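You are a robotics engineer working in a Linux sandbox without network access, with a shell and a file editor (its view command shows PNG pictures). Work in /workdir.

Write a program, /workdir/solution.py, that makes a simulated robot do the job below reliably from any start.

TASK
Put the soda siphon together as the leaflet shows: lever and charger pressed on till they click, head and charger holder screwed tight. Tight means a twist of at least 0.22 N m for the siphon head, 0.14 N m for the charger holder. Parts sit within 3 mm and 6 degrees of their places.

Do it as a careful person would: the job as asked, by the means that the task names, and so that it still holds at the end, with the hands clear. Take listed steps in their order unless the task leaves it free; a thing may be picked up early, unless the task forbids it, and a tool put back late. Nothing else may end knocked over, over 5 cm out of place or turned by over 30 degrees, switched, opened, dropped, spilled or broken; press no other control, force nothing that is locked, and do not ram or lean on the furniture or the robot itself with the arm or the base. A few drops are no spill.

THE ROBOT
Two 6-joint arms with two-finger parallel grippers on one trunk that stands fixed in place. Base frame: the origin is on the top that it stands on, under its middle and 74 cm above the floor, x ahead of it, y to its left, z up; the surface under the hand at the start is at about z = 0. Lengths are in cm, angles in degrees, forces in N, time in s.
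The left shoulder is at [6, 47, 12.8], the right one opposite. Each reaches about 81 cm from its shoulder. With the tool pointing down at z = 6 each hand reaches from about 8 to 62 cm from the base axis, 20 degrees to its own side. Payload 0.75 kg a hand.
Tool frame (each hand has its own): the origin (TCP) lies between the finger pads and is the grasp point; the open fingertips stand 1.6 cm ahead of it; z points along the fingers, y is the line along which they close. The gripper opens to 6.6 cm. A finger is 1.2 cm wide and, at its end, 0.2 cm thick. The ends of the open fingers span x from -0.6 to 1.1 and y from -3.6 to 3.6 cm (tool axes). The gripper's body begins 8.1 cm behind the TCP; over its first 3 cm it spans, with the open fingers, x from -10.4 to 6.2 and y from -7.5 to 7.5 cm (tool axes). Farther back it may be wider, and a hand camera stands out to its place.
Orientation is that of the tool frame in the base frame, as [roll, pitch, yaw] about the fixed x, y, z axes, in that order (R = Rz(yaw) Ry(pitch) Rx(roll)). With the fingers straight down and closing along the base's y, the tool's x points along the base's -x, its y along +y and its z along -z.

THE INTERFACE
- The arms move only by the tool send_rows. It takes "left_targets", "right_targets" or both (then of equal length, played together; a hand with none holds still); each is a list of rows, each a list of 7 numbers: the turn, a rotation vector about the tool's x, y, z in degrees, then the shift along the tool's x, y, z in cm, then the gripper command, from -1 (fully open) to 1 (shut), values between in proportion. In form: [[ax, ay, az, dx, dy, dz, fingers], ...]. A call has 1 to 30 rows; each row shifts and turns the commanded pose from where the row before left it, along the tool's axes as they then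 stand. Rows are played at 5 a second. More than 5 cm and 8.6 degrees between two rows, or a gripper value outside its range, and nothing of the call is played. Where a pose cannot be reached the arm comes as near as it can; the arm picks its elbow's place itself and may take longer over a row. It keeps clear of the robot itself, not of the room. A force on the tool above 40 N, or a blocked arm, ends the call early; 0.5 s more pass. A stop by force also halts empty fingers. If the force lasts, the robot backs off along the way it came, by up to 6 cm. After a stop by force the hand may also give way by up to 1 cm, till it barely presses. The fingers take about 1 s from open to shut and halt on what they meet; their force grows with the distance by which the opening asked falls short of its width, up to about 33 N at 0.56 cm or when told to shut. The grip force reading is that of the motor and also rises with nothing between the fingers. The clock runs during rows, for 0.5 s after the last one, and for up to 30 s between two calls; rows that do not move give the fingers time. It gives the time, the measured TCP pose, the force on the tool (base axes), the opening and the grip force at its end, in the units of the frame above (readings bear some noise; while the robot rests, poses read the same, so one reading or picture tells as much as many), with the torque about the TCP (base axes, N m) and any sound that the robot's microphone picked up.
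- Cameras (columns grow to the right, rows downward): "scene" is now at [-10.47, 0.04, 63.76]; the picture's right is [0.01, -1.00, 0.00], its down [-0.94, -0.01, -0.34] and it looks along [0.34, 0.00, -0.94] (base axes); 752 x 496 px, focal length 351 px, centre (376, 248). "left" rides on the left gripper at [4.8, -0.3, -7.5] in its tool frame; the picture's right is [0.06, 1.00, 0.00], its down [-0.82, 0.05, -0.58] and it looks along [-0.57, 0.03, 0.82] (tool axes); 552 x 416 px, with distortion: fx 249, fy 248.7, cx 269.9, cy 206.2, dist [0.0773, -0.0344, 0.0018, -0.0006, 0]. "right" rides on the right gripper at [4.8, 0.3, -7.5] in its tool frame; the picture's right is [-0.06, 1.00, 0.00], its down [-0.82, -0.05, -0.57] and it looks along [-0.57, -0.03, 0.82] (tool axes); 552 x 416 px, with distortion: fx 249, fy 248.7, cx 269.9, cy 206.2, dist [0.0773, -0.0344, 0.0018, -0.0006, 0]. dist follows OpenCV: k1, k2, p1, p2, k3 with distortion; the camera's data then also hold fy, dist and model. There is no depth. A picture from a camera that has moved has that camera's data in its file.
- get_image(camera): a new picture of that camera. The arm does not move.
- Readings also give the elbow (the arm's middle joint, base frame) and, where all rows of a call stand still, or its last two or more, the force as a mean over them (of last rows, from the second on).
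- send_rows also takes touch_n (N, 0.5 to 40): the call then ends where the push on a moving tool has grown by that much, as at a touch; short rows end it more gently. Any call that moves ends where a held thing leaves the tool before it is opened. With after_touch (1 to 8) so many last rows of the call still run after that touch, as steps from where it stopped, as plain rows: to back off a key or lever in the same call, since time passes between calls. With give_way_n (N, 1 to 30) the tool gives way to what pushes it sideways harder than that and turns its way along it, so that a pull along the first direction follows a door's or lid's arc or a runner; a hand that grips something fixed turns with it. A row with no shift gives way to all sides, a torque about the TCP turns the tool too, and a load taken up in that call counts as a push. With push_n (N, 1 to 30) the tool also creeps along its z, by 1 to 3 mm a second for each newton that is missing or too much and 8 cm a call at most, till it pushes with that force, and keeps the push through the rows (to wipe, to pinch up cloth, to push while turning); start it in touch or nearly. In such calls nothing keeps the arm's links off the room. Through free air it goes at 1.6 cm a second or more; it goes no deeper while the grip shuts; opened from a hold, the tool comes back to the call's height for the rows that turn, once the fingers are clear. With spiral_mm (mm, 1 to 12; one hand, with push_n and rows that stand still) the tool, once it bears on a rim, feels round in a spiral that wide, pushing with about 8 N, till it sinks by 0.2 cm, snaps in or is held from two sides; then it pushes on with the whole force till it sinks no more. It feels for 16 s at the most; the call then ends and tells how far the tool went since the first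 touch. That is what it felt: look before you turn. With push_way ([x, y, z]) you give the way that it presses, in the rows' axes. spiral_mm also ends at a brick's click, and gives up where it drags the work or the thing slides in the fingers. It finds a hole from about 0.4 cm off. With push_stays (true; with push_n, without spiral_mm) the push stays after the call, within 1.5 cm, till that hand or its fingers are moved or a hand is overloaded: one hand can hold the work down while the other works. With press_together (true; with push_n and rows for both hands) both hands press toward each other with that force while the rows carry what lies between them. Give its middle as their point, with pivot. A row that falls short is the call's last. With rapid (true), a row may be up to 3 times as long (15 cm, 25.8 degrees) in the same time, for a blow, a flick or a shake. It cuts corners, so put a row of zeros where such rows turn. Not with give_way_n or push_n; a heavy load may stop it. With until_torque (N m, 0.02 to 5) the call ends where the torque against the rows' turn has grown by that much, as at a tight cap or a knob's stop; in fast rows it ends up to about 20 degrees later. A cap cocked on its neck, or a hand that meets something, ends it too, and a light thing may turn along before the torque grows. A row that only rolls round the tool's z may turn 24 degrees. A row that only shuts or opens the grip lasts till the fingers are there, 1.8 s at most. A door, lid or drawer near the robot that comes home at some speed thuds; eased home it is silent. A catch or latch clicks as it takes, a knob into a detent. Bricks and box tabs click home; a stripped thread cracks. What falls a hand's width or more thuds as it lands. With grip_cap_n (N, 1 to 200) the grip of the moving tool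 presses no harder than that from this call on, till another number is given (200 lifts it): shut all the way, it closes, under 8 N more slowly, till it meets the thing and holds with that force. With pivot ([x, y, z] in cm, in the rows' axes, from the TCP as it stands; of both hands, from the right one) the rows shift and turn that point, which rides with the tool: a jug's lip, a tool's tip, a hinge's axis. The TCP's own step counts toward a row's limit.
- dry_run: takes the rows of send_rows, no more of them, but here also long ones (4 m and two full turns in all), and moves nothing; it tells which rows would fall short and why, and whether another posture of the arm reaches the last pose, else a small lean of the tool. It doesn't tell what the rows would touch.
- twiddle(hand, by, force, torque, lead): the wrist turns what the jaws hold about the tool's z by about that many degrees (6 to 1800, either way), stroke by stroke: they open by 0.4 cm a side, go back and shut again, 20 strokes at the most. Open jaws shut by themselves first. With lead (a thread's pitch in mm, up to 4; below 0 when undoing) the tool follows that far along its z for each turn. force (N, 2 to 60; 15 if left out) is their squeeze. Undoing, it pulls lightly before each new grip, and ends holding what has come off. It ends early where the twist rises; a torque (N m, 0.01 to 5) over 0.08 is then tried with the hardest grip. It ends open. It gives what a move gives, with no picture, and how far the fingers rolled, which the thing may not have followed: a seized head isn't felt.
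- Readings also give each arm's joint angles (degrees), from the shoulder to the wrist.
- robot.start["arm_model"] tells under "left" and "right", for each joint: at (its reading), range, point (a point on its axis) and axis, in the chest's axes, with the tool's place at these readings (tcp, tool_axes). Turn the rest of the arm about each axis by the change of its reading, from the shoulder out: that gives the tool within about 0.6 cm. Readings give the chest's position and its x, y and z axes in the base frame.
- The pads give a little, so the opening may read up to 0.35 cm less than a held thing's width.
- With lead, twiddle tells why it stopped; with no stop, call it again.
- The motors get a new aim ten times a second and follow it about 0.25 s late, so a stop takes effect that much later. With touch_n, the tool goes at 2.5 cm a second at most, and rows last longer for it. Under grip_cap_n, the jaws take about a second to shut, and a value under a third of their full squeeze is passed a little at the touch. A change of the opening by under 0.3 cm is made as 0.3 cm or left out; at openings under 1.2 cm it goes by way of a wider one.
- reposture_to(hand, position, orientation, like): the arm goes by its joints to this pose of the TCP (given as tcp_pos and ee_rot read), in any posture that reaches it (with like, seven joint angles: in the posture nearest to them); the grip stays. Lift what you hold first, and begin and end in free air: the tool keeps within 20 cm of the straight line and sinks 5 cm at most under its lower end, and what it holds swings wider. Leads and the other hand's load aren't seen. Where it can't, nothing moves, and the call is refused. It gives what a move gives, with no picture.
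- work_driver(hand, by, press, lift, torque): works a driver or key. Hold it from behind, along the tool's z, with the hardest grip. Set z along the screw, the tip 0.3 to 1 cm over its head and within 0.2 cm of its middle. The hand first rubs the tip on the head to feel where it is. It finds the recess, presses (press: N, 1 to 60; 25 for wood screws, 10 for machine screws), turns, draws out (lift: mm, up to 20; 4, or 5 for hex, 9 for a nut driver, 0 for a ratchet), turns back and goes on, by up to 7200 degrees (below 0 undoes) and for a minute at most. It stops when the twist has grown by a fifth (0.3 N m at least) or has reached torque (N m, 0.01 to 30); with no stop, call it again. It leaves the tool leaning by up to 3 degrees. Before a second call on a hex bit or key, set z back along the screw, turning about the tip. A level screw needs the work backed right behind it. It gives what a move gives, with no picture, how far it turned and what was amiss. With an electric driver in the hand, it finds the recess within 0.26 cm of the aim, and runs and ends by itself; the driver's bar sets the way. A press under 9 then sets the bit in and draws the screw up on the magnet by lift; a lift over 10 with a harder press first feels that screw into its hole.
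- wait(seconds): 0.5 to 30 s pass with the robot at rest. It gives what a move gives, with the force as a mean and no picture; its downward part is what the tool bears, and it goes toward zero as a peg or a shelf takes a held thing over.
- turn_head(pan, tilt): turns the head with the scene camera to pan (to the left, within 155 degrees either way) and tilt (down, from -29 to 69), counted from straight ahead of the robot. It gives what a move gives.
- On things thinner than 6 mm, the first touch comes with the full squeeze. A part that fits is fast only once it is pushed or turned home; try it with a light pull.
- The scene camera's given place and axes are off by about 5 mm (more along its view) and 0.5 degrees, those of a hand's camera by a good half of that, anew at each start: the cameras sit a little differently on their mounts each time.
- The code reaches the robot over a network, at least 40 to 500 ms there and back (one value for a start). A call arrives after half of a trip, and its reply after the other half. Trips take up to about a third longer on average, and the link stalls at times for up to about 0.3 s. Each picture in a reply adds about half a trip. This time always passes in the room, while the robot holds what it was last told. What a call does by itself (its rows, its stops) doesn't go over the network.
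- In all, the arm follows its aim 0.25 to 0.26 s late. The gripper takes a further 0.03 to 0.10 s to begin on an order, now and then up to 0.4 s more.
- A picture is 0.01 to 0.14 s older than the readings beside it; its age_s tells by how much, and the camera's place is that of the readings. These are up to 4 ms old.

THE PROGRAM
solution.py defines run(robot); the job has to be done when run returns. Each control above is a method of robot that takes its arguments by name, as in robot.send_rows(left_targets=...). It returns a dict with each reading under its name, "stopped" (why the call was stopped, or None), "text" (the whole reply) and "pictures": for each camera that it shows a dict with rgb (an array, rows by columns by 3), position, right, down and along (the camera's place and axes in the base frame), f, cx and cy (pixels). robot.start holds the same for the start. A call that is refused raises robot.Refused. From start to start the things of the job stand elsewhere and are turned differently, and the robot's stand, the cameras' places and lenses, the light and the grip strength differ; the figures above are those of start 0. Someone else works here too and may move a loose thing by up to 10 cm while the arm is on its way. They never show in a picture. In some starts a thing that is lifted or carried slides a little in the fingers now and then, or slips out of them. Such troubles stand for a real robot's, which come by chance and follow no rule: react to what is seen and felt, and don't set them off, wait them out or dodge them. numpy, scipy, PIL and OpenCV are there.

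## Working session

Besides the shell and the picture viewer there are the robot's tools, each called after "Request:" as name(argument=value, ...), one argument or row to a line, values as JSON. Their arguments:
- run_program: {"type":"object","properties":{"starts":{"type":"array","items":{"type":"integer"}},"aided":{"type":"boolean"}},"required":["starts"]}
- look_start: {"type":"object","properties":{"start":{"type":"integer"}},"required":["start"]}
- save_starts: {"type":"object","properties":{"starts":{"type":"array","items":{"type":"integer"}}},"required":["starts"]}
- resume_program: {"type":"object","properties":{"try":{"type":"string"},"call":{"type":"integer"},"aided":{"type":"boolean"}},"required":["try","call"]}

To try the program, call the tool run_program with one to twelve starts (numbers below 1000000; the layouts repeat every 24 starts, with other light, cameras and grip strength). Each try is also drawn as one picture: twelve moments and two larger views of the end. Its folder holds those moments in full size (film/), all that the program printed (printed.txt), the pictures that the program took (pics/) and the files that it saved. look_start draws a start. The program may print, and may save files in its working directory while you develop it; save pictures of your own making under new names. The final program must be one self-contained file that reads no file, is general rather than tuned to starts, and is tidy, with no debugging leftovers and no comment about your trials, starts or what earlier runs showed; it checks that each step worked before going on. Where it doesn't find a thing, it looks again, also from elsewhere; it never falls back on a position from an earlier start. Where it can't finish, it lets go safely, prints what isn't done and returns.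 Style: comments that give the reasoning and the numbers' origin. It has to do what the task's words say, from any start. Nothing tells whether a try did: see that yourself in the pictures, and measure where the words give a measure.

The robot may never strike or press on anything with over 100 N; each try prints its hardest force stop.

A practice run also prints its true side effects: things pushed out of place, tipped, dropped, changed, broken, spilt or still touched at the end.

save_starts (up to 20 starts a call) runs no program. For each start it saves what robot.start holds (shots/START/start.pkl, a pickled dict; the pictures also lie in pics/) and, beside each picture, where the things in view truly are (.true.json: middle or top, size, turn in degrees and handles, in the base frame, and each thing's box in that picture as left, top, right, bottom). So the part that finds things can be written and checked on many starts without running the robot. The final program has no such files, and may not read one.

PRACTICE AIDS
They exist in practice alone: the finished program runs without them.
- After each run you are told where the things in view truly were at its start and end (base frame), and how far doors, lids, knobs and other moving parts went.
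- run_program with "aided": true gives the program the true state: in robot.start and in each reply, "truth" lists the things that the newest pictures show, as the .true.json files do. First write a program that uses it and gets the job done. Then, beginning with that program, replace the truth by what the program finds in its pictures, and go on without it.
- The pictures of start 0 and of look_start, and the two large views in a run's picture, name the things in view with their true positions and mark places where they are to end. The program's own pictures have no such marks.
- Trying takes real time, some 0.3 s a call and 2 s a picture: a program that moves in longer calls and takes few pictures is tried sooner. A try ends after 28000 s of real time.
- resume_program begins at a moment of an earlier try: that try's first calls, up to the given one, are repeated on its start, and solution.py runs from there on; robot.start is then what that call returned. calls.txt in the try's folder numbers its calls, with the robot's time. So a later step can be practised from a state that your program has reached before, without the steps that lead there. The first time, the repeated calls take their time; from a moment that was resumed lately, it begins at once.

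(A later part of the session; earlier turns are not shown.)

```bash
cd /workdir && cat src/e_arm.py src/f_view.py
```

```text
# ---------------------------------------------------------------- arms

OPEN = 6.6
PACE = np.array([0.2, 0.2, 0.15, 0.13, 0.13, 0.13])   # about how many rows a degree of each joint takes
COMPLIANCE = np.array([0.44, 0.43, 0.26, 0.6, 0.6, 4.0])   # degrees that a command leads for 1 N m read, as measured
LOADED = 0.62   # beyond its friction, a joint needs only this share of that lead

# What makes an arm's true pose differ from its reading, and the spread of each: zero of the six joints, shift and
# turn of the camera on its mount, give of the joints under the arm's weight, shift and tilt of the shoulder.
ZERO, MOUNT, GIVE, FOOT = (slice(k, k + 6) for k in range(0, 24, 6))
SPREAD = np.r_[1, 0.5, 0.5, 3, 2, 3, [0.3] * 6, 0.01, 0.05, 0.1, 0.4, 0.4, 0.01, [0.2] * 3, 0.4, 0.4, 0.01]


class Setback(Exception):
    """A step did not go as planned, and may be tried again."""


def eased(count):
    t = np.arange(1, count + 1) / count
    return t - 0.6 * np.sin(2 * np.pi * t) / (2 * np.pi)


def between(a, b, t):
    """Joint angles on the way from a to b. Where the wrist stretches, its two rolls share an axis and the arm
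    could not tell them apart, so they stand still there."""
    fine = np.linspace(0, 1, 60)
    free = np.cumsum(abs(a[4] + fine * (b[4] - a[4])) > 12) + 1e-6 * fine
    roll = np.interp(t, fine, (free - free[0]) / (free[-1] - free[0]))
    return a + np.stack([t, t, t, roll, t, roll], -1) * (b - a)


def in_range(q):
    """Clear of the joints' limits, of the stretched elbow and of the stretched wrist."""
    inside = (q > LOW + (5, 5, 26, 8, 4, 6)) & (q < HIGH - (5, 4, 8, 8, 6, 6))
    return inside.all(-1) & (abs(q[..., 4]) > 18)


class Arm:
    """Joint angles are always as read; poses are always true, as far as the calibration knows."""

    def __init__(self, robot, hand, sounds):
        self.robot, self.hand, self.sounds, self.other = robot, hand, sounds, None
        self.errors = np.zeros(24)
        self.opening, self.load = OPEN, None     # load: name of the held part, and its pose in the tool's frame
        self.read(robot.start)
        self.mount = inv(forward(self.q, hand)) @ given_pose(robot.start["pictures"][hand])
        self.aim, self.readings = self.felt_aim(), 1   # the command, and from how many readings that is known
        self.random = np.random.default_rng(0)

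    # ---- where it is

    def read(self, reply):
        axes = Rotation.from_euler("xyz", reply[self.hand + "_ee_rot"], degrees=True).as_matrix()
        self.q = refine(np.delete(reply[self.hand + "_joint angles"], 2),
                        pose(reply[self.hand + "_tcp_pos"], axes), self.hand)
        self.reply, self.width = reply, reply[self.hand + "_gripper_width"]

    def foot(self):
        place = pose(shoulder(self.hand))
        return nudge(place, self.errors[FOOT]) @ inv(place)

    def links(self, q):
        q = q + self.errors[ZERO]
        return self.foot() @ chain(q + self.errors[GIVE] * gravity(q, self.hand), self.hand)

    def camera(self, q):
        return self.links(q)[..., 6, :, :] @ nudge(self.mount, self.errors[MOUNT])

    @property
    def tool(self):
        return self.links(self.q)[6]

    def joints(self, T, bend=None):
        q = backward(inv(self.foot()) @ T, self.hand, np.sign(self.q[4]) if bend is None else bend)
        return q - self.errors[GIVE] * gravity(q, self.hand) - self.errors[ZERO]

    def spheres(self, q=None):
        """The arm without its fingers, as balls in the base frame."""
        links = self.links(self.q if q is None else q)
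        return np.concatenate([np.c_[apply(links[k], b[:, :3]), b[:, 3]]
                               for k, b in ((6, HAND), (2, FOREARM), (1, UPPER_ARM))])

    def finger_spheres(self):
        local = finger_balls(self.width)
        return np.c_[apply(self.tool, local[:, :3]), local[:, 3]][local[:, 3] > 0.3]

    def clearance(self, q, things, opening=None, load=(), near=(), floor=0.0):
        """Room around the arm at joint angles q (n, 6). The load, which is the held part unless given, is meant to
        come close to the things named in near; it and the fingers may do so with the table if that is named."""
        links = self.links(q)
        fingers = finger_balls(max(self.width, self.opening) if opening is None else opening)
        rigid = np.r_[fingers, HAND]
        centres = np.concatenate([apply(links[:, k], b[:, :3]) for k, b in ((6, rigid), (2, FOREARM), (1, UPPER_ARM))], 1)
        radii = np.r_[rigid[:, 3], FOREARM[:, 3], UPPER_ARM[:, 3]]
        a, b, c = len(fingers), len(rigid), len(rigid) + len(FOREARM)
        low = 2.0 * ("table" in near)
        others = np.r_[self.other.spheres(), self.other.finger_spheres()]

        def apart(p, r, p2, r2):
            square = (p ** 2).sum(-1)[..., None] + (p2 ** 2).sum(-1)[..., None, :] - 2 * p @ np.swapaxes(p2, -1, -2)
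            return (np.sqrt(np.maximum(square, 0)) - r2).min(-1) - r

        room = [distance([s for thing in things.items() for s in placed(*thing)], centres) - radii,
                centres[:, :c, 2] - floor + low * (np.arange(c) < a) - radii[:c],
                distance(STAND, centres[:, :c]) - radii[:c],
                apart(centres, radii, others[:, :3], others[:, 3]),
                apart(centres[:, :b], radii[:b], centres[:, c:], radii[c:]) + 0.5,
                apart(centres[:, a:b - 3], radii[a:b - 3], centres[:, b:c], radii[b:c]) + 2.5]
        load = self.load if load == () else load
        if load:
            points = apply(links[:, 6] @ load[1], HULL[load[0]])
            solids = STAND + [s for thing in things.items() if thing[0] not in near for s in placed(*thing)]
            room += [distance(solids, points) - 0.1, points[..., 2] - floor + low,
                     apart(points, 0, others[:, :3], others[:, 3]), apart(points, 0, centres[:, c:], radii[c:])]
            if load[0] == "bottle":   # it is carried upright: a lean of 25 degrees counts as touching
                room.append(50 * ((links[:, 6] @ load[1])[:, 2, 2:3] - 0.906))
        return np.concatenate(room, 1).min(1)

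    # ---- how it moves

    def lag(self, q, slack=0):
        """How far each joint's command must lie beyond q: by its sag under the arm's weight, and by the share slack
        (-1 to 1) of its friction's dead band. Both were measured by moving the joints to and fro."""
        load = gravity(q, self.hand)
        sag = (0, -0.2, 0.1, 0, -0.05, 0) - load * (0, 0.177, 0.11, 0.8, 0.43, 0)
        return sag + slack * ((0.12, 0.47, 0.4, 0.08, 0.19, 0.17) + abs(load) * (0, 0.098, 0, 0, 0, 0))

    def effort(self):
        """The torque that each joint's motor works against, friction and all. The force is given for the wrist."""
        axes, links = lever_arms(self.q, self.hand)
        force = self.reply.get(self.hand + "_mean force", self.reply[self.hand + "_force"])
        return np.cross(axes, links[4, :3, 3] - links[:6, :3, 3]) @ force / 100 + axes @ self.reply[self.hand + "_torque"]

    def strain(self):
        """That effort as a lead of the command, and the most that friction alone accounts for."""
        return (0, 0.3, 0, 0, 0, 0) - COMPLIANCE * self.effort(), self.lag(self.q, 1) - self.lag(self.q)

    def felt_aim(self):
        """The arm does not tell its command, but the motors' effort shows how far off that lies."""
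        lead, band = self.strain()
        return self.q + self.lag(self.q) + LOADED * lead + (1 - LOADED) * np.clip(lead, -1.3 * band, 1.3 * band)

    def bearing(self, way):
        """With how many N the tool pushes along way at least: what shoulder or elbow do beyond their friction."""
        levers, (lead, band) = way @ np.degrees(jacobian(self.q, self.hand)[:3]) / 100, self.strain()
        return ((lead * np.sign(levers) - band) / COMPLIANCE / np.maximum(abs(levers), 0.2))[1:3].max()

    def rows(self, aims, longest=(8.5, 4.9)):
        out = []
        for a, b in zip([self.aim] + list(aims), aims):
            for count in range(1, 30):
                T = forward(np.linspace(a, b, count + 1), self.hand)
                steps = inv(T[:-1]) @ T[1:]
                rows = np.c_[rotvec(steps[:, :3, :3]), steps[:, :3, 3], [1 - 2 * self.opening / OPEN] * count]
                if norm(rows[:, :3], axis=1).max() < longest[0] and norm(rows[:, 3:6], axis=1).max() < longest[1]:
                    break
            out += rows.tolist()
        return out

    def play(self, aims, hold=2, free=False, **options):
        """Send the arm through these commands, and give it hold rows to come to rest. In free air (free), the
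        running mean that tells where its command lies gets one more value; a stop begins that mean anew."""
        rows = self.rows(list(aims) + [aims[-1]] * hold)
        self.aim = aims[-1]
        for k in range(0, len(rows), 30):
            reply = self.robot.send_rows(**{self.hand + "_targets": rows[k:k + 30]}, **options)
            self.read(reply)
            self.other.read(reply)
            self.sounds += re.findall("snap|pop", reply.get("heard") or "")
            if reply["stopped"]:
                self.aim, self.readings = self.felt_aim(), 1
                if "torque" not in reply["stopped"]:
                    raise Setback(f"the {self.hand} arm was stopped: {reply['stopped']}")
                return
        if free:
            self.readings = min(self.readings + 1, 5)
            self.aim = self.aim + (self.felt_aim() - self.aim) / self.readings

    def follow(self, path, **options):
        """Move through these joint angles, a row each, with the commands led by the joints' lag."""
        aims, last, sag = [], self.q, self.lag(self.q)
        slack = np.clip((self.aim - last - sag) / (self.lag(last, 1) - sag), -1, 1)
        for q in path:
            slack, last = np.clip(slack + (q - last) / 0.15, -1, 1), q
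            aims.append(q + self.lag(q, slack))
        self.play(aims, **options)

    def pushing(self, force):
        """The command at which the tool pushes with this force (N, base axes) where it now is."""
        lead = LOADED * COMPLIANCE * (force @ np.degrees(jacobian(self.q, self.hand)[:3])) / 100
        return self.q + lead + self.lag(self.q, np.clip(lead / 0.2, -1, 1))

    def push(self, force, rows=1, **options):
        self.play(np.linspace(self.aim, self.pushing(force), rows + 1)[1:], **options)

    def slide(self, *poses, pace=1.2, **options):
        """On straight lines through these poses, by about pace (cm) a row."""
        path = [self.q]
        for a, b in zip((self.tool,) + poses, poses):
            step = gap(a, b)
            t = eased(int(max(norm(step[:3]) / pace, norm(step[3:]) / 5)) + 1)[:, None]
            path += list(self.joints(pose(a[:3, 3] + t * step[:3], rot(t * step[3:]) @ a[:3, :3])))
        if not ((path > LOW) & (path < HIGH)).all() or abs(np.diff(path, axis=0)).max() > 25:
            raise Setback(f"the {self.hand} arm cannot reach along that line")
        self.follow(path[1:], **options)

    def creep(self, T, way, point=(0, 0, 0), step=0.25, force=4.0):
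        """Go on along way, in which the arm has just moved, until this point of the tool is where it is at pose T, or
        something holds it back with this force; tell how far is left. The command's turn is coarse (some 0.4 degrees), so
        only its place is changed, by small steps, each of which also takes back what the last one strayed."""
        point, behind = np.array(point, float), 0.0
        miss = apply(T, point) - apply(self.tool, point)
        while miss @ way > 0.07 and behind < (0.3 if self.bearing(way) > force else 2.0):
            ahead = min(miss @ way, step)
            shift = ahead * way + np.clip(0.8 * (miss - (miss @ way) * way), -0.2, 0.2)
            # The base joint moves the tool sideways alone, so its dead band has to be crossed on purpose.
            swing = jacobian(self.q, self.hand)[:3, 0]
            turn_ = shift @ swing / (swing @ swing)
            if abs(turn_) > 0.04:
                shift += swing * np.clip(0.1 * np.sign(turn_) - (self.aim - self.q)[0], *sorted((0, 0.2 * np.sign(turn_))))
            self.play([backward(pose(shift) @ forward(self.aim, self.hand), self.hand, np.sign(self.aim[4]))])
            before, miss = miss, apply(T, point) - apply(self.tool, point)
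            behind = max(0.0, behind + max(ahead, 0.15) - (before - miss) @ way - 0.08)
            note("   creep", miss, behind, gap(self.tool, T)[3:], self.bearing(way))
        return miss @ way

    def approach(self, T, way, last=0.5, **options):
        """Along way to the pose T: quickly, then the last stretch (cm) with care."""
        self.slide(pose(-last * way) @ T, pace=0.8)
        return self.creep(T, way, **options)

    def route(self, goal, things, margin=2.0, **options):
        """Corners of a free way to the goal: the shortest through postures above or behind its ends and random ones,
        its legs checked as needed."""
        ends = np.array([self.q, goal])
        least = self.clearance(ends, things, **options)

        def free(a, b):
            q = between(a, b, np.linspace(0, 1, int(2.5 * norm((b - a) * PACE)) + 3))
            # Near its two ends the way may be as tight as the ends themselves.
            allowed = (least - 0.15 + 0.5 * np.maximum(norm((q[:, None] - ends) * PACE, axis=2) - 0.5, 0)).min(1)
            return (self.clearance(q, things, **options) > np.minimum(allowed, margin)).all()

        if free(*ends):
            return ends
        up, back = np.array([(4, 0), (10, 0), (18, 0), (0, 5), (5, 5), (12, 5), (20, 8)]).T[:, :, None]
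        near = [self.joints(pose(up * Z) @ self.links(q)[6] @ pose(-back * Z), np.sign(q[4])) for q in ends]
        for wide in (0.5, 1.0, 1.6):
            nodes = ends[0] + self.random.random((300, 1)) * (ends[1] - ends[0])
            nodes += self.random.normal(size=(300, 6)) * (20, 18, 22, 25, 25, 50) * wide * self.random.random((300, 1))
            nodes = np.concatenate(near + [nodes])
            nodes = nodes[in_range(nodes)]
            nodes = np.r_[ends, nodes[self.clearance(nodes, things, **options) > margin + 0.2][:120]]
            cost, good = norm((nodes[:, None] - nodes) * PACE, axis=2) + 2, set()
            for _ in range(400):
                before = dijkstra(cost, indices=1, return_predecessors=True)[1]
                if before[0] < 0:
                    break
                way = [0]
                while way[-1] != 1:
                    way.append(before[way[-1]])
                for i, j in zip(way, way[1:]):
                    if (i, j) not in good and not free(nodes[i], nodes[j]):
                        cost[i, j] = cost[j, i] = 0
                        break
                    good.add((i, j))
                else:
                    return nodes[way]
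        raise Setback(f"the {self.hand} arm finds no free way")

    def travel(self, goal, things, **options):
        corners, path = self.route(goal, things, **options), []
        for a, b in zip(corners, corners[1:]):
            T = forward(between(a, b, np.linspace(0, 1, 21)), self.hand)
            steps = inv(T[:-1]) @ T[1:]
            count = 20 * max(norm(steps[:, :3, 3], axis=1).max() / 2.8, norm(rotvec(steps[:, :3, :3]), axis=1).max() / 5.3)
            path += [*between(a, b, eased(int(count) + 2)), b]
        self.follow(path, free=True)

    def grip(self, opening, **options):
        self.opening = opening
        self.play([self.aim], hold=3, **options)


# ---------------------------------------------------------------- pictures

def ramp(value, zero, one):
    return np.clip((value - zero) / (one - zero), 0, 1)


def sample(image, pixels):
    pixels = pixels.astype(np.float32)
    flat = pixels.reshape(-1, 2)
    flat = np.r_[flat, np.zeros((-len(flat) % 256, 2), np.float32)].reshape(-1, 256, 2)
    if not flat.size:
        return np.zeros(pixels.shape[:-1] + image.shape[2:], np.float32)
    out = cv2.remap(image, flat, None, cv2.INTER_LINEAR, borderMode=cv2.BORDER_REPLICATE)
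    return out.reshape((-1,) + image.shape[2:])[:pixels.size // 2].reshape(pixels.shape[:-1] + image.shape[2:])


def given_pose(picture):
    axes = Rotation.from_matrix(np.array([picture["right"], picture["down"], picture["along"]]).T)
    return pose(picture["position"], axes.as_matrix())


class View:
    """A picture with its lens, its place (camera), and what of the robot was in the way when it was taken."""

    def __init__(self, picture, arms=(), arm=None):
        self.rgb, self.given, self.arm = picture["rgb"], given_pose(picture), arm
        self.camera = self.given
        self.focal = np.array([picture["f"], picture.get("fy", picture["f"])])
        self.centre = np.array([picture["cx"], picture["cy"]]) - 0.5   # counted from the first pixel's middle
        self.lens = np.array(picture.get("dist", np.zeros(5)), float)
        self.tool = self.fingers = self.wood = None
        self.maps, self.held = {}, []   # held: shape and pose of a part in the fingers, which hides what is behind it
        if arm:
            # The camera's given place is a fresh reading of the arm.
            self.q = arm.q = refine(arm.q, self.camera @ inv(arm.mount), arm.hand)
            self.fingers = Shape(*(finger_shape(arm.width, side, 0.12) for side in (1, -1)), grain=9)
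            self.locate()
        self.spheres = np.concatenate([np.zeros((0, 4))] + [a.spheres()[len(HAND) * (a is arm):] for a in arms]
                                      + [a.finger_spheres() for a in arms if a is not arm])

    def locate(self):
        self.tool, self.camera = self.arm.links(self.q)[6], self.arm.camera(self.q)

    @property
    def eye(self):
        return self.camera[:3, 3]

    def project(self, points):
        local = (points - self.eye) @ self.camera[:3, :3]
        x, y = np.moveaxis(local[..., :2] / np.maximum(local[..., 2:], 0.01), -1, 0)
        k1, k2, p1, p2, k3 = self.lens
        rr = np.minimum(x * x + y * y, 2.6)  # the lens model holds only inside the picture
        radial = 1 + rr * (k1 + rr * (k2 + rr * k3))
        bent = [x * radial + 2 * p1 * x * y + p2 * (rr + 2 * x * x), y * radial + p1 * (rr + 2 * y * y) + 2 * p2 * x * y]
        return np.stack(bent, -1) * self.focal + self.centre

    def bearings(self, pixels):
        """Unit rays through these pixels, in the camera's axes."""
        flat = ((pixels - self.centre) / self.focal).reshape(-1, 1, 2)
        flat = cv2.undistortPointsIter(flat, np.eye(3), self.lens, None, None, (3, 30, 1e-9)).reshape(-1, 2)
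        return unit(np.c_[flat, np.ones(len(flat))])

    def sees(self, points, things=()):
        """Which points are in the picture, and hidden neither by the robot nor by things (name, pose)."""
        pixels = self.project(points)
        seen = ((pixels > 3) & (pixels < np.array(self.rgb.shape[1::-1]) - 4)).all(1)
        seen &= (points - self.eye) @ self.camera[:3, 2] > 1
        seen[seen] = ~blocked(STAND, self.spheres, self.eye, points[seen])
        screens = [(SHAPES[name], T) for name, T in things] + self.held + [(self.fingers, self.tool)] * bool(self.arm)
        for shape, T in screens:
            local, eye = apply(inv(T), points), apply(inv(T), self.eye)
            near = seen & (norm(np.cross(unit(local - eye), shape.centre - eye), axis=1) < shape.radius)
            if near.any():
                seen[near] = ~shape.hides(eye, local[near])
        return seen

    def table_colours(self):
        """Colours from the middle of the table, which is mostly bare wood."""
        points = np.mgrid[2:23, -32:33, 0:1].reshape(3, -1).T * 1.0
        return sample(self.rgb, self.project(points[self.sees(points)]))

    def paint(self, name):
        """How much each pixel looks like this paint (0 to 1). Colours are taken as log ratios to the bare wood,
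        which cancels the camera's brightness and cast: a neutral surface has warm = -0.28 and yellow = -0.44."""
        if name not in self.maps:
            r, g, b = np.log((self.rgb + np.float32(8)) / (self.wood + 8).astype(np.float32)).transpose(2, 0, 1)
            light, warm, yellow = g, r - g, g - b
            neutral = -warm - yellow
            self.maps[name] = {
                "black": lambda: np.maximum(ramp((r + g) / 2, -0.6, -1.25) * ramp(abs(warm), 0.9, 0.6),
                                            0.8 * self.paint("grey")),  # its sheen
                "red": lambda: ramp(warm, 0.25, 0.7),
                "teal": lambda: ramp(warm, -0.4, -0.9),
                "gold": lambda: ramp(yellow - 2 * warm, 0.12, 0.5) * ramp(yellow, -0.05, 0.15) * ramp(light, -1.2, -0.6),
                "white": lambda: ramp(neutral, 0.25, 0.6) * ramp(light, -0.5, 0.0) * ramp(warm, -0.9, -0.6),
                "paper": lambda: ramp(neutral, 0.2, 0.45) * ramp(light, -0.4, 0.0),
                "pale": lambda: ramp(neutral, 0.1, 0.45) * ramp(light, -1.0, -0.5),
                "grey": lambda: ramp(neutral, 0.35, 0.8) * ramp(light, 0.15, -0.15) * ramp(light, -1.5, -1.0)
                * ramp(warm, -0.9, -0.6),
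                "birch": lambda: ramp(light - warm, 0.05, 0.3) * ramp(neutral, 0.5, 0.35) * ramp(yellow, 0.35, 0.2),
                "wood": lambda: ramp(abs(warm), 0.16, 0.08) * ramp(abs(yellow - 0.08), 0.3, 0.2) * ramp(light, -0.9, -0.6),
            }[name]().astype(np.float32)
        return self.maps[name]

    def outline(self, shape, T, things=()):
        """The shape's visible edges at pose T: points, pixels, outward normals, lengths in pixels, and paints."""
        mid, run, out, inner, outer = shape.outline(apply(inv(T), self.eye))
        flip = inner == "any"
        paints, out = np.where(flip, outer, inner), np.where(flip[:, None], -out, out)
        points = apply(T, mid)
        keep = (paints != "") & (paints != "any")
        keep[keep] = self.sees(points[keep], things)
        points, pixels = points[keep], self.project(points[keep])
        along = self.project(points + 0.1 * run[keep] @ T[:3, :3].T) - pixels
        normals = unit(along[:, ::-1] * (1, -1))
        normals *= np.sign((normals * (self.project(points + 0.02 * out[keep] @ T[:3, :3].T) - pixels)).sum(1))[:, None]
        return points, pixels, normals, np.minimum(10 * norm(along, axis=1), 6), paints[keep]

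    def contrast(self, pixels, normals, paints, depth=1.5):
        """How much more of its paint lies just inside each edge than just outside (pixels: edges, ..., 2)."""
        out = np.zeros(pixels.shape[:-1])
        step = depth * normals.reshape((-1,) + (1,) * (pixels.ndim - 2) + (2,))
        for name in set(paints):
            k, image = paints == name, self.paint(name)
            out[k] = sample(image, pixels[k] - step[k]) - sample(image, pixels[k] + step[k])
        return out

    def edges(self, pixels, normals, paints, reach):
        """Along each normal: how far off the likeliest true edge is, in pixels, and how sure that is (0 to 1)."""
        offsets = np.arange(-np.ceil(reach) - 1, np.ceil(reach) + 1.1, 0.5)
        line = pixels[:, None] + offsets[:, None] * normals[:, None]
        if "smooth" not in self.maps:
            self.maps["smooth"] = cv2.GaussianBlur(self.rgb.astype(np.float32), (0, 0), 0.6)
        colours = sample(self.maps["smooth"], line)
        slope = norm(colours[:, 2:] - colours[:, :-2], axis=2)
        before, here, after, offsets = slope[:, :-2], slope[:, 1:-1], slope[:, 2:], offsets[2:-2]
        sure = ramp(self.contrast(line[:, 2:-2], normals, paints), 0.03, 0.4) * ramp(here, 2, 9)
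        merit = sure * np.sqrt(here) * (here >= before) * (here > after) * np.exp(-(offsets / reach) ** 2)
        i, k = np.arange(len(pixels)), merit.argmax(1)
        bulge = (before - after)[i, k] / np.minimum((before - 2 * here + after)[i, k], -1e-6)
        return offsets[k] + 0.25 * np.clip(bulge, -1, 1), sure[i, k] * (merit[i, k] > 0)


TRIALS = np.r_[np.zeros((1, 6)), np.random.default_rng(0).normal(size=(1500, 6))]


def fit(shape, start, views, spread_, things=(), frame=None):
    """The pose near start at which the shape's edges lie on those in the pictures, and the share that does.
    spread_ is how far it may have shifted and turned, along and about the axes of frame."""
    frame = pose(start[:3, 3]) if frame is None else frame
    pivot, axes, spread_ = frame[:3, 3], frame[:3, :3], np.array(spread_, float)
    x, found, total = np.zeros(6), 0.0, 0.0

    def moved():
        return frame @ pose(x[:3], rot(x[3:])) @ inv(frame) @ start

    def outlines():
        """Each view's edges, and how their pixels move with x."""
        for view in views:
            points, pixels, normals, length, paints = view.outline(shape, moved(), things)
            if len(points) > 3:
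                slope = np.stack([view.project(points + 0.01 * a) - pixels for a in np.eye(3)], -1) * 100
                lever = (points - pivot - axes @ x[:3])[:, None]
                flow = np.concatenate([slope @ axes, np.radians(np.cross(lever, slope) @ axes)], -1)
                yield view, pixels, normals, length, paints, flow

    for scale in (1, 0.3):  # first by trial, since the nearest edge need not be the right one
        steps = (scale * spread_ * TRIALS).astype(np.float32)
        merit = -0.5 * (((x + steps) / spread_) ** 2).sum(1)
        for view, pixels, normals, length, paints, flow in outlines():
            k = slice(None, None, len(pixels) // 50 + 1)
            tried = pixels[k, None] + steps @ flow[k].transpose(0, 2, 1)
            merit += 0.6 * k.step * length[k] @ view.contrast(tried, normals[k], paints[k], 1 + scale)
        x = x + steps[merit.argmax()]
    for span in (4, 2.5, 1.5, 1.5):
        H, pull, found, total = np.diag(spread_ ** -2), -x / spread_ ** 2, 0.0, 0.0
        for view, pixels, normals, length, paints, flow in outlines():
            off, sure = view.edges(pixels, normals, paints, span)
            J = np.einsum("ni,nij->nj", normals, flow)
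            weight = length * sure / (1 + (2 * off / span) ** 2) / span ** 2
            H += J.T @ (J * weight[:, None])
            pull += J.T @ (weight * off)
            found += (length * sure * ramp(abs(off), 1.6, 0.6)).sum()
            total += length.sum()
        x = x + np.linalg.solve(H, pull)
    return moved(), found / (total + 15)


def on_leaflet(across, up):
    return np.array([(x, 0.5 * s, 0.866 * s) for x in across for s in up])


def find_leaflet(view):
    """The leaflet's pose: the one that covers the most paper and has bare wood before it and on both sides."""
    zones = [(on_leaflet(np.linspace(-20, 20, 9), (1, 4, 9, 16)), 2), (on_leaflet((-22.5, -24), (0, 3, 6, 9)), -1),
             (on_leaflet((22.5, 24), (0, 3, 6, 9)), -1), (on_leaflet(np.linspace(-21, 21, 12), (-1, -2)) * (1, 2, 0), -1)]
    paper = cv2.blur(view.paint("paper") - view.paint("wood"), (5, 5))

    def merit(grid):
        T, total = pose(grid * (1, 1, 0), spin(Z, grid[:, 2])), 0
        for points, weight in zones:
            pixels = view.project(apply(T, points))
            total += weight * (sample(paper, pixels) * ((pixels > 0) & (pixels < paper.shape[::-1])).all(-1)).mean(1)
        return total

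    grid = np.mgrid[-40:51:2, -40:41:2, -180:180:6].reshape(3, -1).T * 1.0
    grid = grid[(spin(Z, grid[:, 2])[:, :2, 1] * grid[:, :2]).sum(1) > 4]  # it faces the robot
    for step in (0.7, 0.25):
        grid = grid[merit(grid).argmax()] + np.mgrid[-4:5, -4:5, -4:5].reshape(3, -1).T * (step, step, 2.5 * step)
    x, y, yaw = grid[merit(grid).argmax()]
    return fit(SHAPES["leaflet"], pose((x, y, 0), rot(yaw * Z)), [view], (1, 1, 0.01, 0.1, 0.1, 2))
```

```bash
cd /workdir && cat src/g_find.py src/h_calib.py src/i_grasp.py
```

```text
# ---------------------------------------------------------------- finding parts

def ring(radius, z, x=0.0):
    return [(x + a, b, z) for a, b in hoop(radius, 4)]


def rod(a, b, count=4):
    return list(np.linspace(a, b, count))


# Points of each part that show the same paint from whichever side it is seen.
MARKS = {
    "bottle": {"teal": ring(1.5, 3) + ring(1.5, 7) + ring(2, 12)},
    "block": {"birch": [(x, y, 3) for x in (-8.5, -3, 3, 8.5) for y in (-2.6, 2.6)]},
    "dip tube": {"grey": ring(0.8, 13.9), "pale": rod((0, 0, 5), (0, 0, 11))},
    "head": {"gold": ring(0.75, 4.6, SOCKET), "white": ring(1, 4.5), "black": [(0, -3, 3.45), (0, -4.2, 3.3), (0, -5, 2.1)]},
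    "holder": {"black": ring(0.8, 0.8) + ring(0.8, 3.5) + ring(0.8, 6.2)},
    "charger": {"gold": rod((0, 0, 0.4), (0, 0, 1.5), 2) + ring(0.5, 3) + ring(0.5, 5.8)},
    "lever": {"black": ring(0.5, 0.8) + rod((0.4, 1.5, 1.35), (0.4, 4.8, 0.4), 3) + rod((-0.4, 1.5, 1.35), (-0.4, 4.8, 0.4), 3)},
    "neck tube": {"white": ring(1.1, 4.8), "pale": ring(0.6, 0.8) + ring(0.6, 2.5)},
    "gasket": {"red": ring(1, 0.6)},
}
ROUND = ("bottle", "neck tube", "dip tube", "gasket", "charger", "holder")


def resting(name, *turned):
    """The part's pose when it lies on the table, so turned, with its middle over the origin."""
    R = rot(turned or (0, 0, 0))
    return pose(-(R @ SHAPES[name].centre) * (1, 1, 0) - (SHAPES[name].quads @ R[2]).min() * Z, R)


# How each part may lie: first as it is laid out, then as it may end up after a fall.
RESTS = {name: [resting(name)] for name in MARKS}
RESTS["dip tube"] = [pose(0.6 * Z), resting("dip tube", 0, 85.8, 0)]
RESTS["neck tube"] += [resting("neck tube", 0, 85.3, 0), resting("neck tube", 0, 180, 0)]
RESTS["charger"] = [resting("charger", 0, 90, 0)]
RESTS["holder"] = [resting("holder", 0, 90, 0), resting("holder"), resting("holder", 0, 180, 0)]


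GRID = np.mgrid[-30:46:0.6, -54:54:0.6, 0:1].transpose(1, 2, 3, 0)[:, :, 0]


def agreement(views, paint, height):
    """A map of the table: the mean amount of this paint at this height, over the views that see the spot."""
    points, total, count = GRID.reshape(-1, 3) + height * Z, 0, 0.3
    for view in views:
        if round(height) not in view.maps:
            view.maps[round(height)] = view.sees(points)
        seen = view.maps[round(height)]
        total, count = total + seen * sample(view.paint(paint), view.project(points)), count + seen
    return (total / count).reshape(GRID.shape[:2])


def search(name, rest, views, things):
    """Likely poses of the part on the table: where the views agree on its paint, then where on all its marks."""
    marks = [(paint, apply(rest, np.array(points, float)), 1 / len(MARKS[name])) for paint, points in MARKS[name].items()]
    paint, anchor = marks[0][0], marks[0][1].mean(0)
    around = np.c_[hoop(1.3, 12).clip(-1, 1) * (np.ptp(apply(rest, HULL[name]), axis=0)[:2] / 2 + 1), [anchor[2]] * 12]
    marks.append((paint, around, -1))
    grid = GRID + anchor[2] * Z
    taken = distance(STAND + [s for thing in things.items() if thing[0] not in (name, "block") for s in placed(*thing)], grid)
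    votes, size = agreement(views, paint, anchor[2]), 3 if name in ("block", "bottle") else 1
    votes = cv2.GaussianBlur(votes, (0, 0), size) - cv2.GaussianBlur(votes, (0, 0), 4 * size)
    votes *= ramp(cv2.GaussianBlur(agreement(views, "wood", 0), (0, 0), 9), 0.15, 0.4) * (taken > 0.9)
    peaks = np.argwhere((votes == cv2.dilate(votes, np.ones((7, 7)))) & (votes > 0.05))
    turns = np.arange(0, 360, 360 if name in ROUND and abs(rest[2, 2]) > 0.9 else 10)
    shifts = np.mgrid[-1:1:13j, -1:1:13j, 0:1].reshape(3, -1).T * np.clip(np.ptp(marks[0][1][:, :2]) / 2, 1.2, 4)
    found = []
    for peak in peaks[np.argsort(-votes[tuple(peaks.T)])][:10]:
        spot = grid[tuple(peak)]
        T = pose((spot + shifts)[:, None], spin(Z, turns * 1.0)) @ pose(-anchor)
        near = [view for view in views if view.sees(spot[None])[0]]
        merit = sum(weight * sample(view.paint(paint), view.project(apply(T, points))).mean(-1)
                    for view in near for paint, points, weight in marks) / (len(near) + 0.3)
        if near:
            # The marks hardly tell a part's two ends apart, so the best of the opposite turns is tried too.
            first = merit.max(0).argmax()
            for k in {first, np.where(abs(wrap(turns - turns[first])) > 120, merit.max(0), -1).argmax()}:
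                found.append((merit[:, k].max(), T[merit[:, k].argmax(), k] @ rest))
    return [T for merit, T in sorted(found, key=lambda pair: -pair[0])[:5] if merit > 0.2]


def ribs_first(T, views):
    """Whether the holder's ribs are at the end where pose T has its opening. They run on past its middle, so the
    stripes there are those of the ribbed end."""
    around, z = np.meshgrid(np.radians(np.arange(0, 360, 7.5)), np.r_[1.7:2.4:6j, 3.2:3.8:6j, 4.6:5.3:6j])
    normals = np.stack([np.cos(around), np.sin(around), 0 * z], -1)
    points, unlike = apply(T, 1.33 * normals + z[..., None] * Z), np.zeros(2)
    for view in views:
        facing = (normals @ T[:3, :3].T * unit(view.eye - points)).sum(-1) > 0.6
        seen = (facing & view.sees(points.reshape(-1, 3)).reshape(z.shape)).all(0)
        grey = np.log(sample(view.rgb, view.project(points)).mean(-1) + 10).reshape(3, 6, -1).mean(1)
        stripes = np.roll(grey, 1, 1) - np.roll(grey, -1, 1)
        unlike += (abs(stripes[::2] - stripes[1]) * seen).sum(1) / norm(view.eye - T[:3, 3]) ** 2
    return unlike[0] < unlike[1]


def on_table(name, T, views, things, shift=0.5):
    """Fit a part that stands or lies on the table."""
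    middle = apply(T, SHAPES[name].centre)
    spins = name not in ROUND or abs(T[2, 2]) < 0.9
    views = sorted((view for view in views if view.sees(apply(T, HULL[name])).mean() > 0.15),
                   key=lambda view: norm(view.eye - middle))[:6]
    others = [thing for thing in things.items() if thing[0] != name]
    return fit(SHAPES[name], T, views, (shift, shift, 0.1, 0.01, 0.01, 6 if spins else 0.01), others, pose(middle))


def find(name, views, things):
    best = None, 0.0
    for rest in RESTS[name]:
        for T in search(name, rest, views, things):
            T, share = on_table(name, T, views, things)
            if share > best[1] and distance(STAND, apply(T, HULL[name])).min() > -0.5:
                best = T, share
        if best[1] > 0.45:
            break
    if name == "holder" and best[1] and abs(best[0][2, 2]) < 0.5 and ribs_first(best[0], views):
        best = on_table(name, best[0] @ pose(7 * Z, rot(180 * X)), views, things, 0.2)
    return best


# ---------------------------------------------------------------- calibration

def features(view):
    """Corner-like spots of the picture, away from the fingers: their rays and their (root) SIFT descriptions."""
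    grey = cv2.cvtColor(view.rgb, cv2.COLOR_RGB2GRAY)
    spots, looks = cv2.SIFT_create(2000, contrastThreshold=0.012, enable_precise_upscale=True).detectAndCompute(grey, None)
    rays = view.bearings(np.array([spot.pt for spot in spots]))
    keep = np.ones(len(rays), bool)
    if view.arm:
        local = inv(view.tool) @ view.camera
        keep = ~view.fingers.hides(local[:3, 3], apply(local, 40 * rays))
    return rays[keep], np.sqrt(looks / (looks.sum(1, keepdims=True) + 1e-6))[keep]


class Calibration:
    """Finds the errors of both arms and of the head's camera from the pictures alone. The two rays to one spot in
    two pictures must meet, and the parts must stand on the table. x holds the errors, then the parts' steps."""

    def __init__(self, arms, views):
        self.arms, self.views, self.outlines = arms, views, []
        found, pairs = [features(view) for view in views], []
        for i, (rays, looks) in enumerate(found):
            for j, (rays2, looks2) in enumerate(found[:i]):
                if norm(views[i].eye - views[j].eye) > 4:
                    alike = looks @ looks2.T
                    k, best = np.arange(len(alike)), alike.argmax(1)
                    mutual, first = alike.argmax(0)[best] == k, alike[k, best]
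                    alike[k, best] = 0
                    good = mutual & (1 - first < 0.6 * (1 - alike.max(1)))
                    pairs.append((np.full(good.sum(), i), np.full(good.sum(), j), rays[good], rays2[best[good]]))
        self.pairs = list(map(np.concatenate, zip(*pairs)))
        self.stiffness = np.r_[SPREAD, SPREAD, [0.6] * 6, [2, 2, 9] * len(MARKS)] ** -2.0
        self.x = 0 * self.stiffness
        self.solve((30, 20, 10, 5, 3, 2, 1, 0.7, 0.5, 0.5, 0.5))

    def place(self, x):
        """Put the cameras where x has them."""
        self.arms[0].errors, self.arms[1].errors, self.head = x[:24], x[24:48], x[48:54]
        for arm in self.arms:
            own = [view for view in self.views if view.arm is arm]
            for view, camera in zip(own, arm.camera(np.array([view.q for view in own]))):
                view.camera = camera
        for view in self.views:
            view.camera = view.camera if view.arm else nudge(view.given, self.head)

    def misses(self, x):
        """In pixels: of the pairs of rays, then of the parts' edges."""
        self.place(x)
        cameras, (i, j, a, b) = np.array([view.camera for view in self.views]), self.pairs
        u, w = np.einsum("nij,nj->ni", cameras[i, :3, :3], a), np.einsum("nij,nj->ni", cameras[j, :3, :3], b)
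        base = cameras[i, :3, 3] - cameras[j, :3, 3]
        across = np.cross(base, u)
        out = [250 * (across * w).sum(1) / np.hypot(norm(across, axis=1), norm(np.cross(base, w), axis=1))]
        for view, k, points, pivot, pixels, normals in self.outlines:
            dx, dy, yaw = x[54:].reshape(-1, 3)[k]
            moved = points + (dx, dy, 0) + np.radians(yaw) * np.cross(Z, points - pivot)
            out.append(((view.project(moved) - pixels) * normals).sum(1))
        return np.concatenate(out)

    def solve(self, widths):
        for pixels in widths:  # false matches drop out as this shrinks
            miss = self.misses(self.x)
            J = np.array([(self.misses(self.x + 1e-4 * d) - miss) / 1e-4 for d in np.eye(len(self.x))]).T
            weight = 0.3 / (pixels * (1 + (miss / pixels / 1.5) ** 2)) ** 2
            self.x = self.x - np.linalg.solve(J.T @ (J * weight[:, None]) + np.diag(self.stiffness),
                                              J.T @ (weight * miss) + self.stiffness * self.x)
        self.place(self.x)
        for view in self.views:
            if view.arm:
                view.locate()

    def ground(self, things):
        """Add the outlines of these parts; each is first slid to where it fits best in its own picture."""
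        self.outlines, self.x[54:] = [], 0
        shifts = np.mgrid[-8:9, -8:9].reshape(2, -1).T
        for k, name in enumerate(MARKS):
            for view in self.views if name in things else ():
                points, pixels, normals, length, paints = view.outline(
                    SHAPES[name], things[name], [thing for thing in things.items() if thing[0] != name])
                if length.sum() > 40:
                    pixels = pixels + shifts[(length @ view.contrast(pixels[:, None] + shifts, normals, paints)).argmax()]
                    off, sure = view.edges(pixels, normals, paints, 1.5)
                    keep = np.nonzero(sure > 0.6)[0]
                    if len(keep) > 0.45 * len(sure):
                        keep = keep[::len(keep) // 16 + 1]
                        drop = RESTS[name][0][2, 3] - things[name][2, 3]
                        self.outlines.append((view, k, points[keep] + drop * Z, things[name][:3, 3],
                                              (pixels + off[:, None] * normals)[keep], normals[keep]))
        self.solve((6, 3, 1.5, 0.8, 0.5, 0.5))


# ---------------------------------------------------------------- steps and grasps

# The leaflet's steps in their order: the part that each one goes on, and its seat in that part's frame. Then, as
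# heights above the seat: where the two first meet, where the part is let go, and the most at which it counts as put on.
# Last the force (N) that it may take to get there; the charger has to be pushed into its socket far enough to stand.
Step = namedtuple("Step", "base seat entry rest most force")
STEPS = {
    "neck tube": Step("bottle", (0, 0, 10.8), 4.6, 0.65, 1.1, 4),
    "dip tube": Step("neck tube", (0, 0, -8.95), 13.75, 0.15, 0.55, 4),
    "gasket": Step("dip tube", (0, 0, 13.95), 1.35, 0.2, 0.75, 4),
    "head": Step("gasket", (0, 0, -1.6), 2.4, 0.72, 1.05, 4),
    "lever": Step("head", (0, 0, 4.63), 0.87, 0.15, 0.55, 4),
    "charger": Step("head", (SOCKET, 0, 3.6), 1.07, 0.45, 0.82, 9),
    "holder": Step("charger", (0, 0, 0.25), 6.25, 0.7, 1.4, 4),
}
ORDER = ["table", "block", "bottle", *STEPS]

# Where the pads take each part (in its frame), how far the tips reach past that point, the lowest they may go, the
# width there, and the squeeze (N). The tubes and the gasket are light and may give, so they are held gently.
Grip = namedtuple("Grip", "point depth floor width force")
GRIPS = {
    "bottle": Grip((0, 0, 14.5), 0.7, 13.6, 2.95, 200),
    "neck tube": Grip((0, 0, 4.7), 0.5, 0, 2.8, 12),
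    "dip tube": Grip((0, 0, 14.7), 0.8, 13.95, 0.96, 20),
    "gasket": Grip((0, 0, 0.45), 0.5, 0, 2.68, 8),
    "head": Grip((-0.14, 0.14, 2.2), 0.4, 0, 4.1, 200),   # a little away from both the socket and the spout
    "lever": Grip((0, 0, 0.8), 0.8, 0, 1.57, 200),
    "charger": Grip((0, 0, 3.5), 0.8, 0, 1.76, 200),
    "holder": Grip((0, 0, 4.6), 0.9, 0, 2.68, 200),
}
BACK = 5.5   # from this far back along the fingers, the hand camera has a good view of what is to be taken


def holds(arm, width):
    """Whether the fingers are shut on something of this width; the pads give a little."""
    return abs(arm.width - width + 0.12) < 0.4


def spins(T, step=15):
    return T[..., None, :, :] @ pose(R=spin(Z, np.arange(0.0, 360, step)))


def seat_of(name, things):
    return things[STEPS[name].base] @ pose(STEPS[name].seat)


def on_seat(name, things):
    """Where the part may go, and from how high it comes down. Only the lever has a right way round."""
    return spins(seat_of(name, things), 360 if name == "lever" else 15), STEPS[name].entry + 2.5


def laid_out(name, spots, step=15):
    """The part's poses at these spots of the table, turned all ways."""
    return spins(pose(spots), step) @ RESTS[name][0]


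def grasps(name, T):
    """Tool poses that take the part at T with the fingers closing level, at all tilts."""
    grip, upright = GRIPS[name], abs(T[2, 2]) > 0.7
    way = T[:3, :3] @ {"head": (-0.7, 0.7, 0), "lever": Y}.get(name, Z)
    ways = np.arange(0, 360, 15) if name in ROUND and upright else heading(way) + np.array([0, 180])
    azimuth, tilt = np.reshape(np.meshgrid(ways, np.arange(-60, 61, 7.5)), (2, -1))
    point, floor = apply(T, np.array(grip.point)), T[2, 3] + grip.floor if T[2, 2] > 0.7 else 0
    room = point[2] - floor - 0.13 - 0.5 * abs(np.sin(np.radians(tilt)))   # a tilted tip dips its corner
    depth = np.minimum(grip.depth, room / np.cos(np.radians(tilt)))
    tools = pose(point, aimed(azimuth, tilt)) @ pose((depth - TIP)[:, None] * Z - PAD_X * X)
    # The hand may lean away from the head's socket and spout, but not over them.
    return tools[(depth > 0.08) & ((name != "head") | (tools[:, :3, 2] @ way < 0.01))]


def liking(name, loads):
    """A cost for the tool's lean against the part's axis (positive: camera underneath). Charger and holder lie, so
    they are taken crosswise, with the camera above once they are upright."""
    lean = np.degrees(np.arctan2(-loads[:, 0, 2], -loads[:, 2, 2]))
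    cost = (wrap(lean + 70 * (name in ("charger", "holder"))) / 25) ** 2
    if name in ("neck tube", "dip tube", "charger", "holder"):
        cost += 6 * (abs(lean + 33) < 18)   # the camera would look along the part, and not see its end
    return cost + 6 * (name == "dip tube") * (lean > 23)   # its end would be out of the picture


def squared(name, load):
    """A round part's turn about its own axis is all one, so its y is taken along the fingers' closing."""
    return load @ turn((heading(load[1, :3]) - 90) * Z) if name in ROUND else load


def postures(arm, ways, things, least=0.35, **options):
    """For each way (a few tool poses on a straight line): the joint angles at its start and a cost, which is
    infinite unless all of it is in reach and free. Cheap means: much room, and the joints far from their ends."""
    starts, costs = np.zeros((len(ways), 6)), np.full(len(ways), np.inf)
    for bend in (1, -1):
        q = arm.joints(ways, bend)
        k = np.nonzero(in_range(q).all(1) & (np.ptp(q, axis=1).max(1) < 60))[0]
        if len(k):
            q = q[k]
            room = arm.clearance(q.reshape(-1, 6), things, **options).reshape(len(k), -1).min(1)
            strain = (ramp(q[..., 2], 55, 28) + 2 * ramp(abs(q[..., 4]), 45, 18) + ramp(q[..., 4], 105, 120)
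                      + abs(q[..., 3]) / 150 + ramp(abs(q[..., 5]), 120, 170))
            cost = 1 / np.clip(room, 0.05, 3) + strain.max(1) + 0.5 * (bend < 0)
            better = (room > least) & (cost < costs[k])
            starts[k[better]], costs[k[better]] = q[better, 0], cost[better]
    return starts, costs


def from_behind(tools, back=BACK):
    return tools[:, None] @ pose(np.outer((-back, -back / 2, 0), Z))


def from_above(tools, high, low=0.0):
    return pose(np.outer((high, (high + low) / 2, low), Z)) @ tools[:, None]


def without(things, *names):
    return {name: T for name, T in things.items() if name not in names}


def best_apart(points, merit, count, apart):
    """The best of the points, no two of them closer than apart."""
    chosen = []
    for point in points[np.argsort(-merit)]:
        if len(chosen) < count and all(norm(point - other) > apart for other in chosen):
            chosen.append(point)
    return chosen
```

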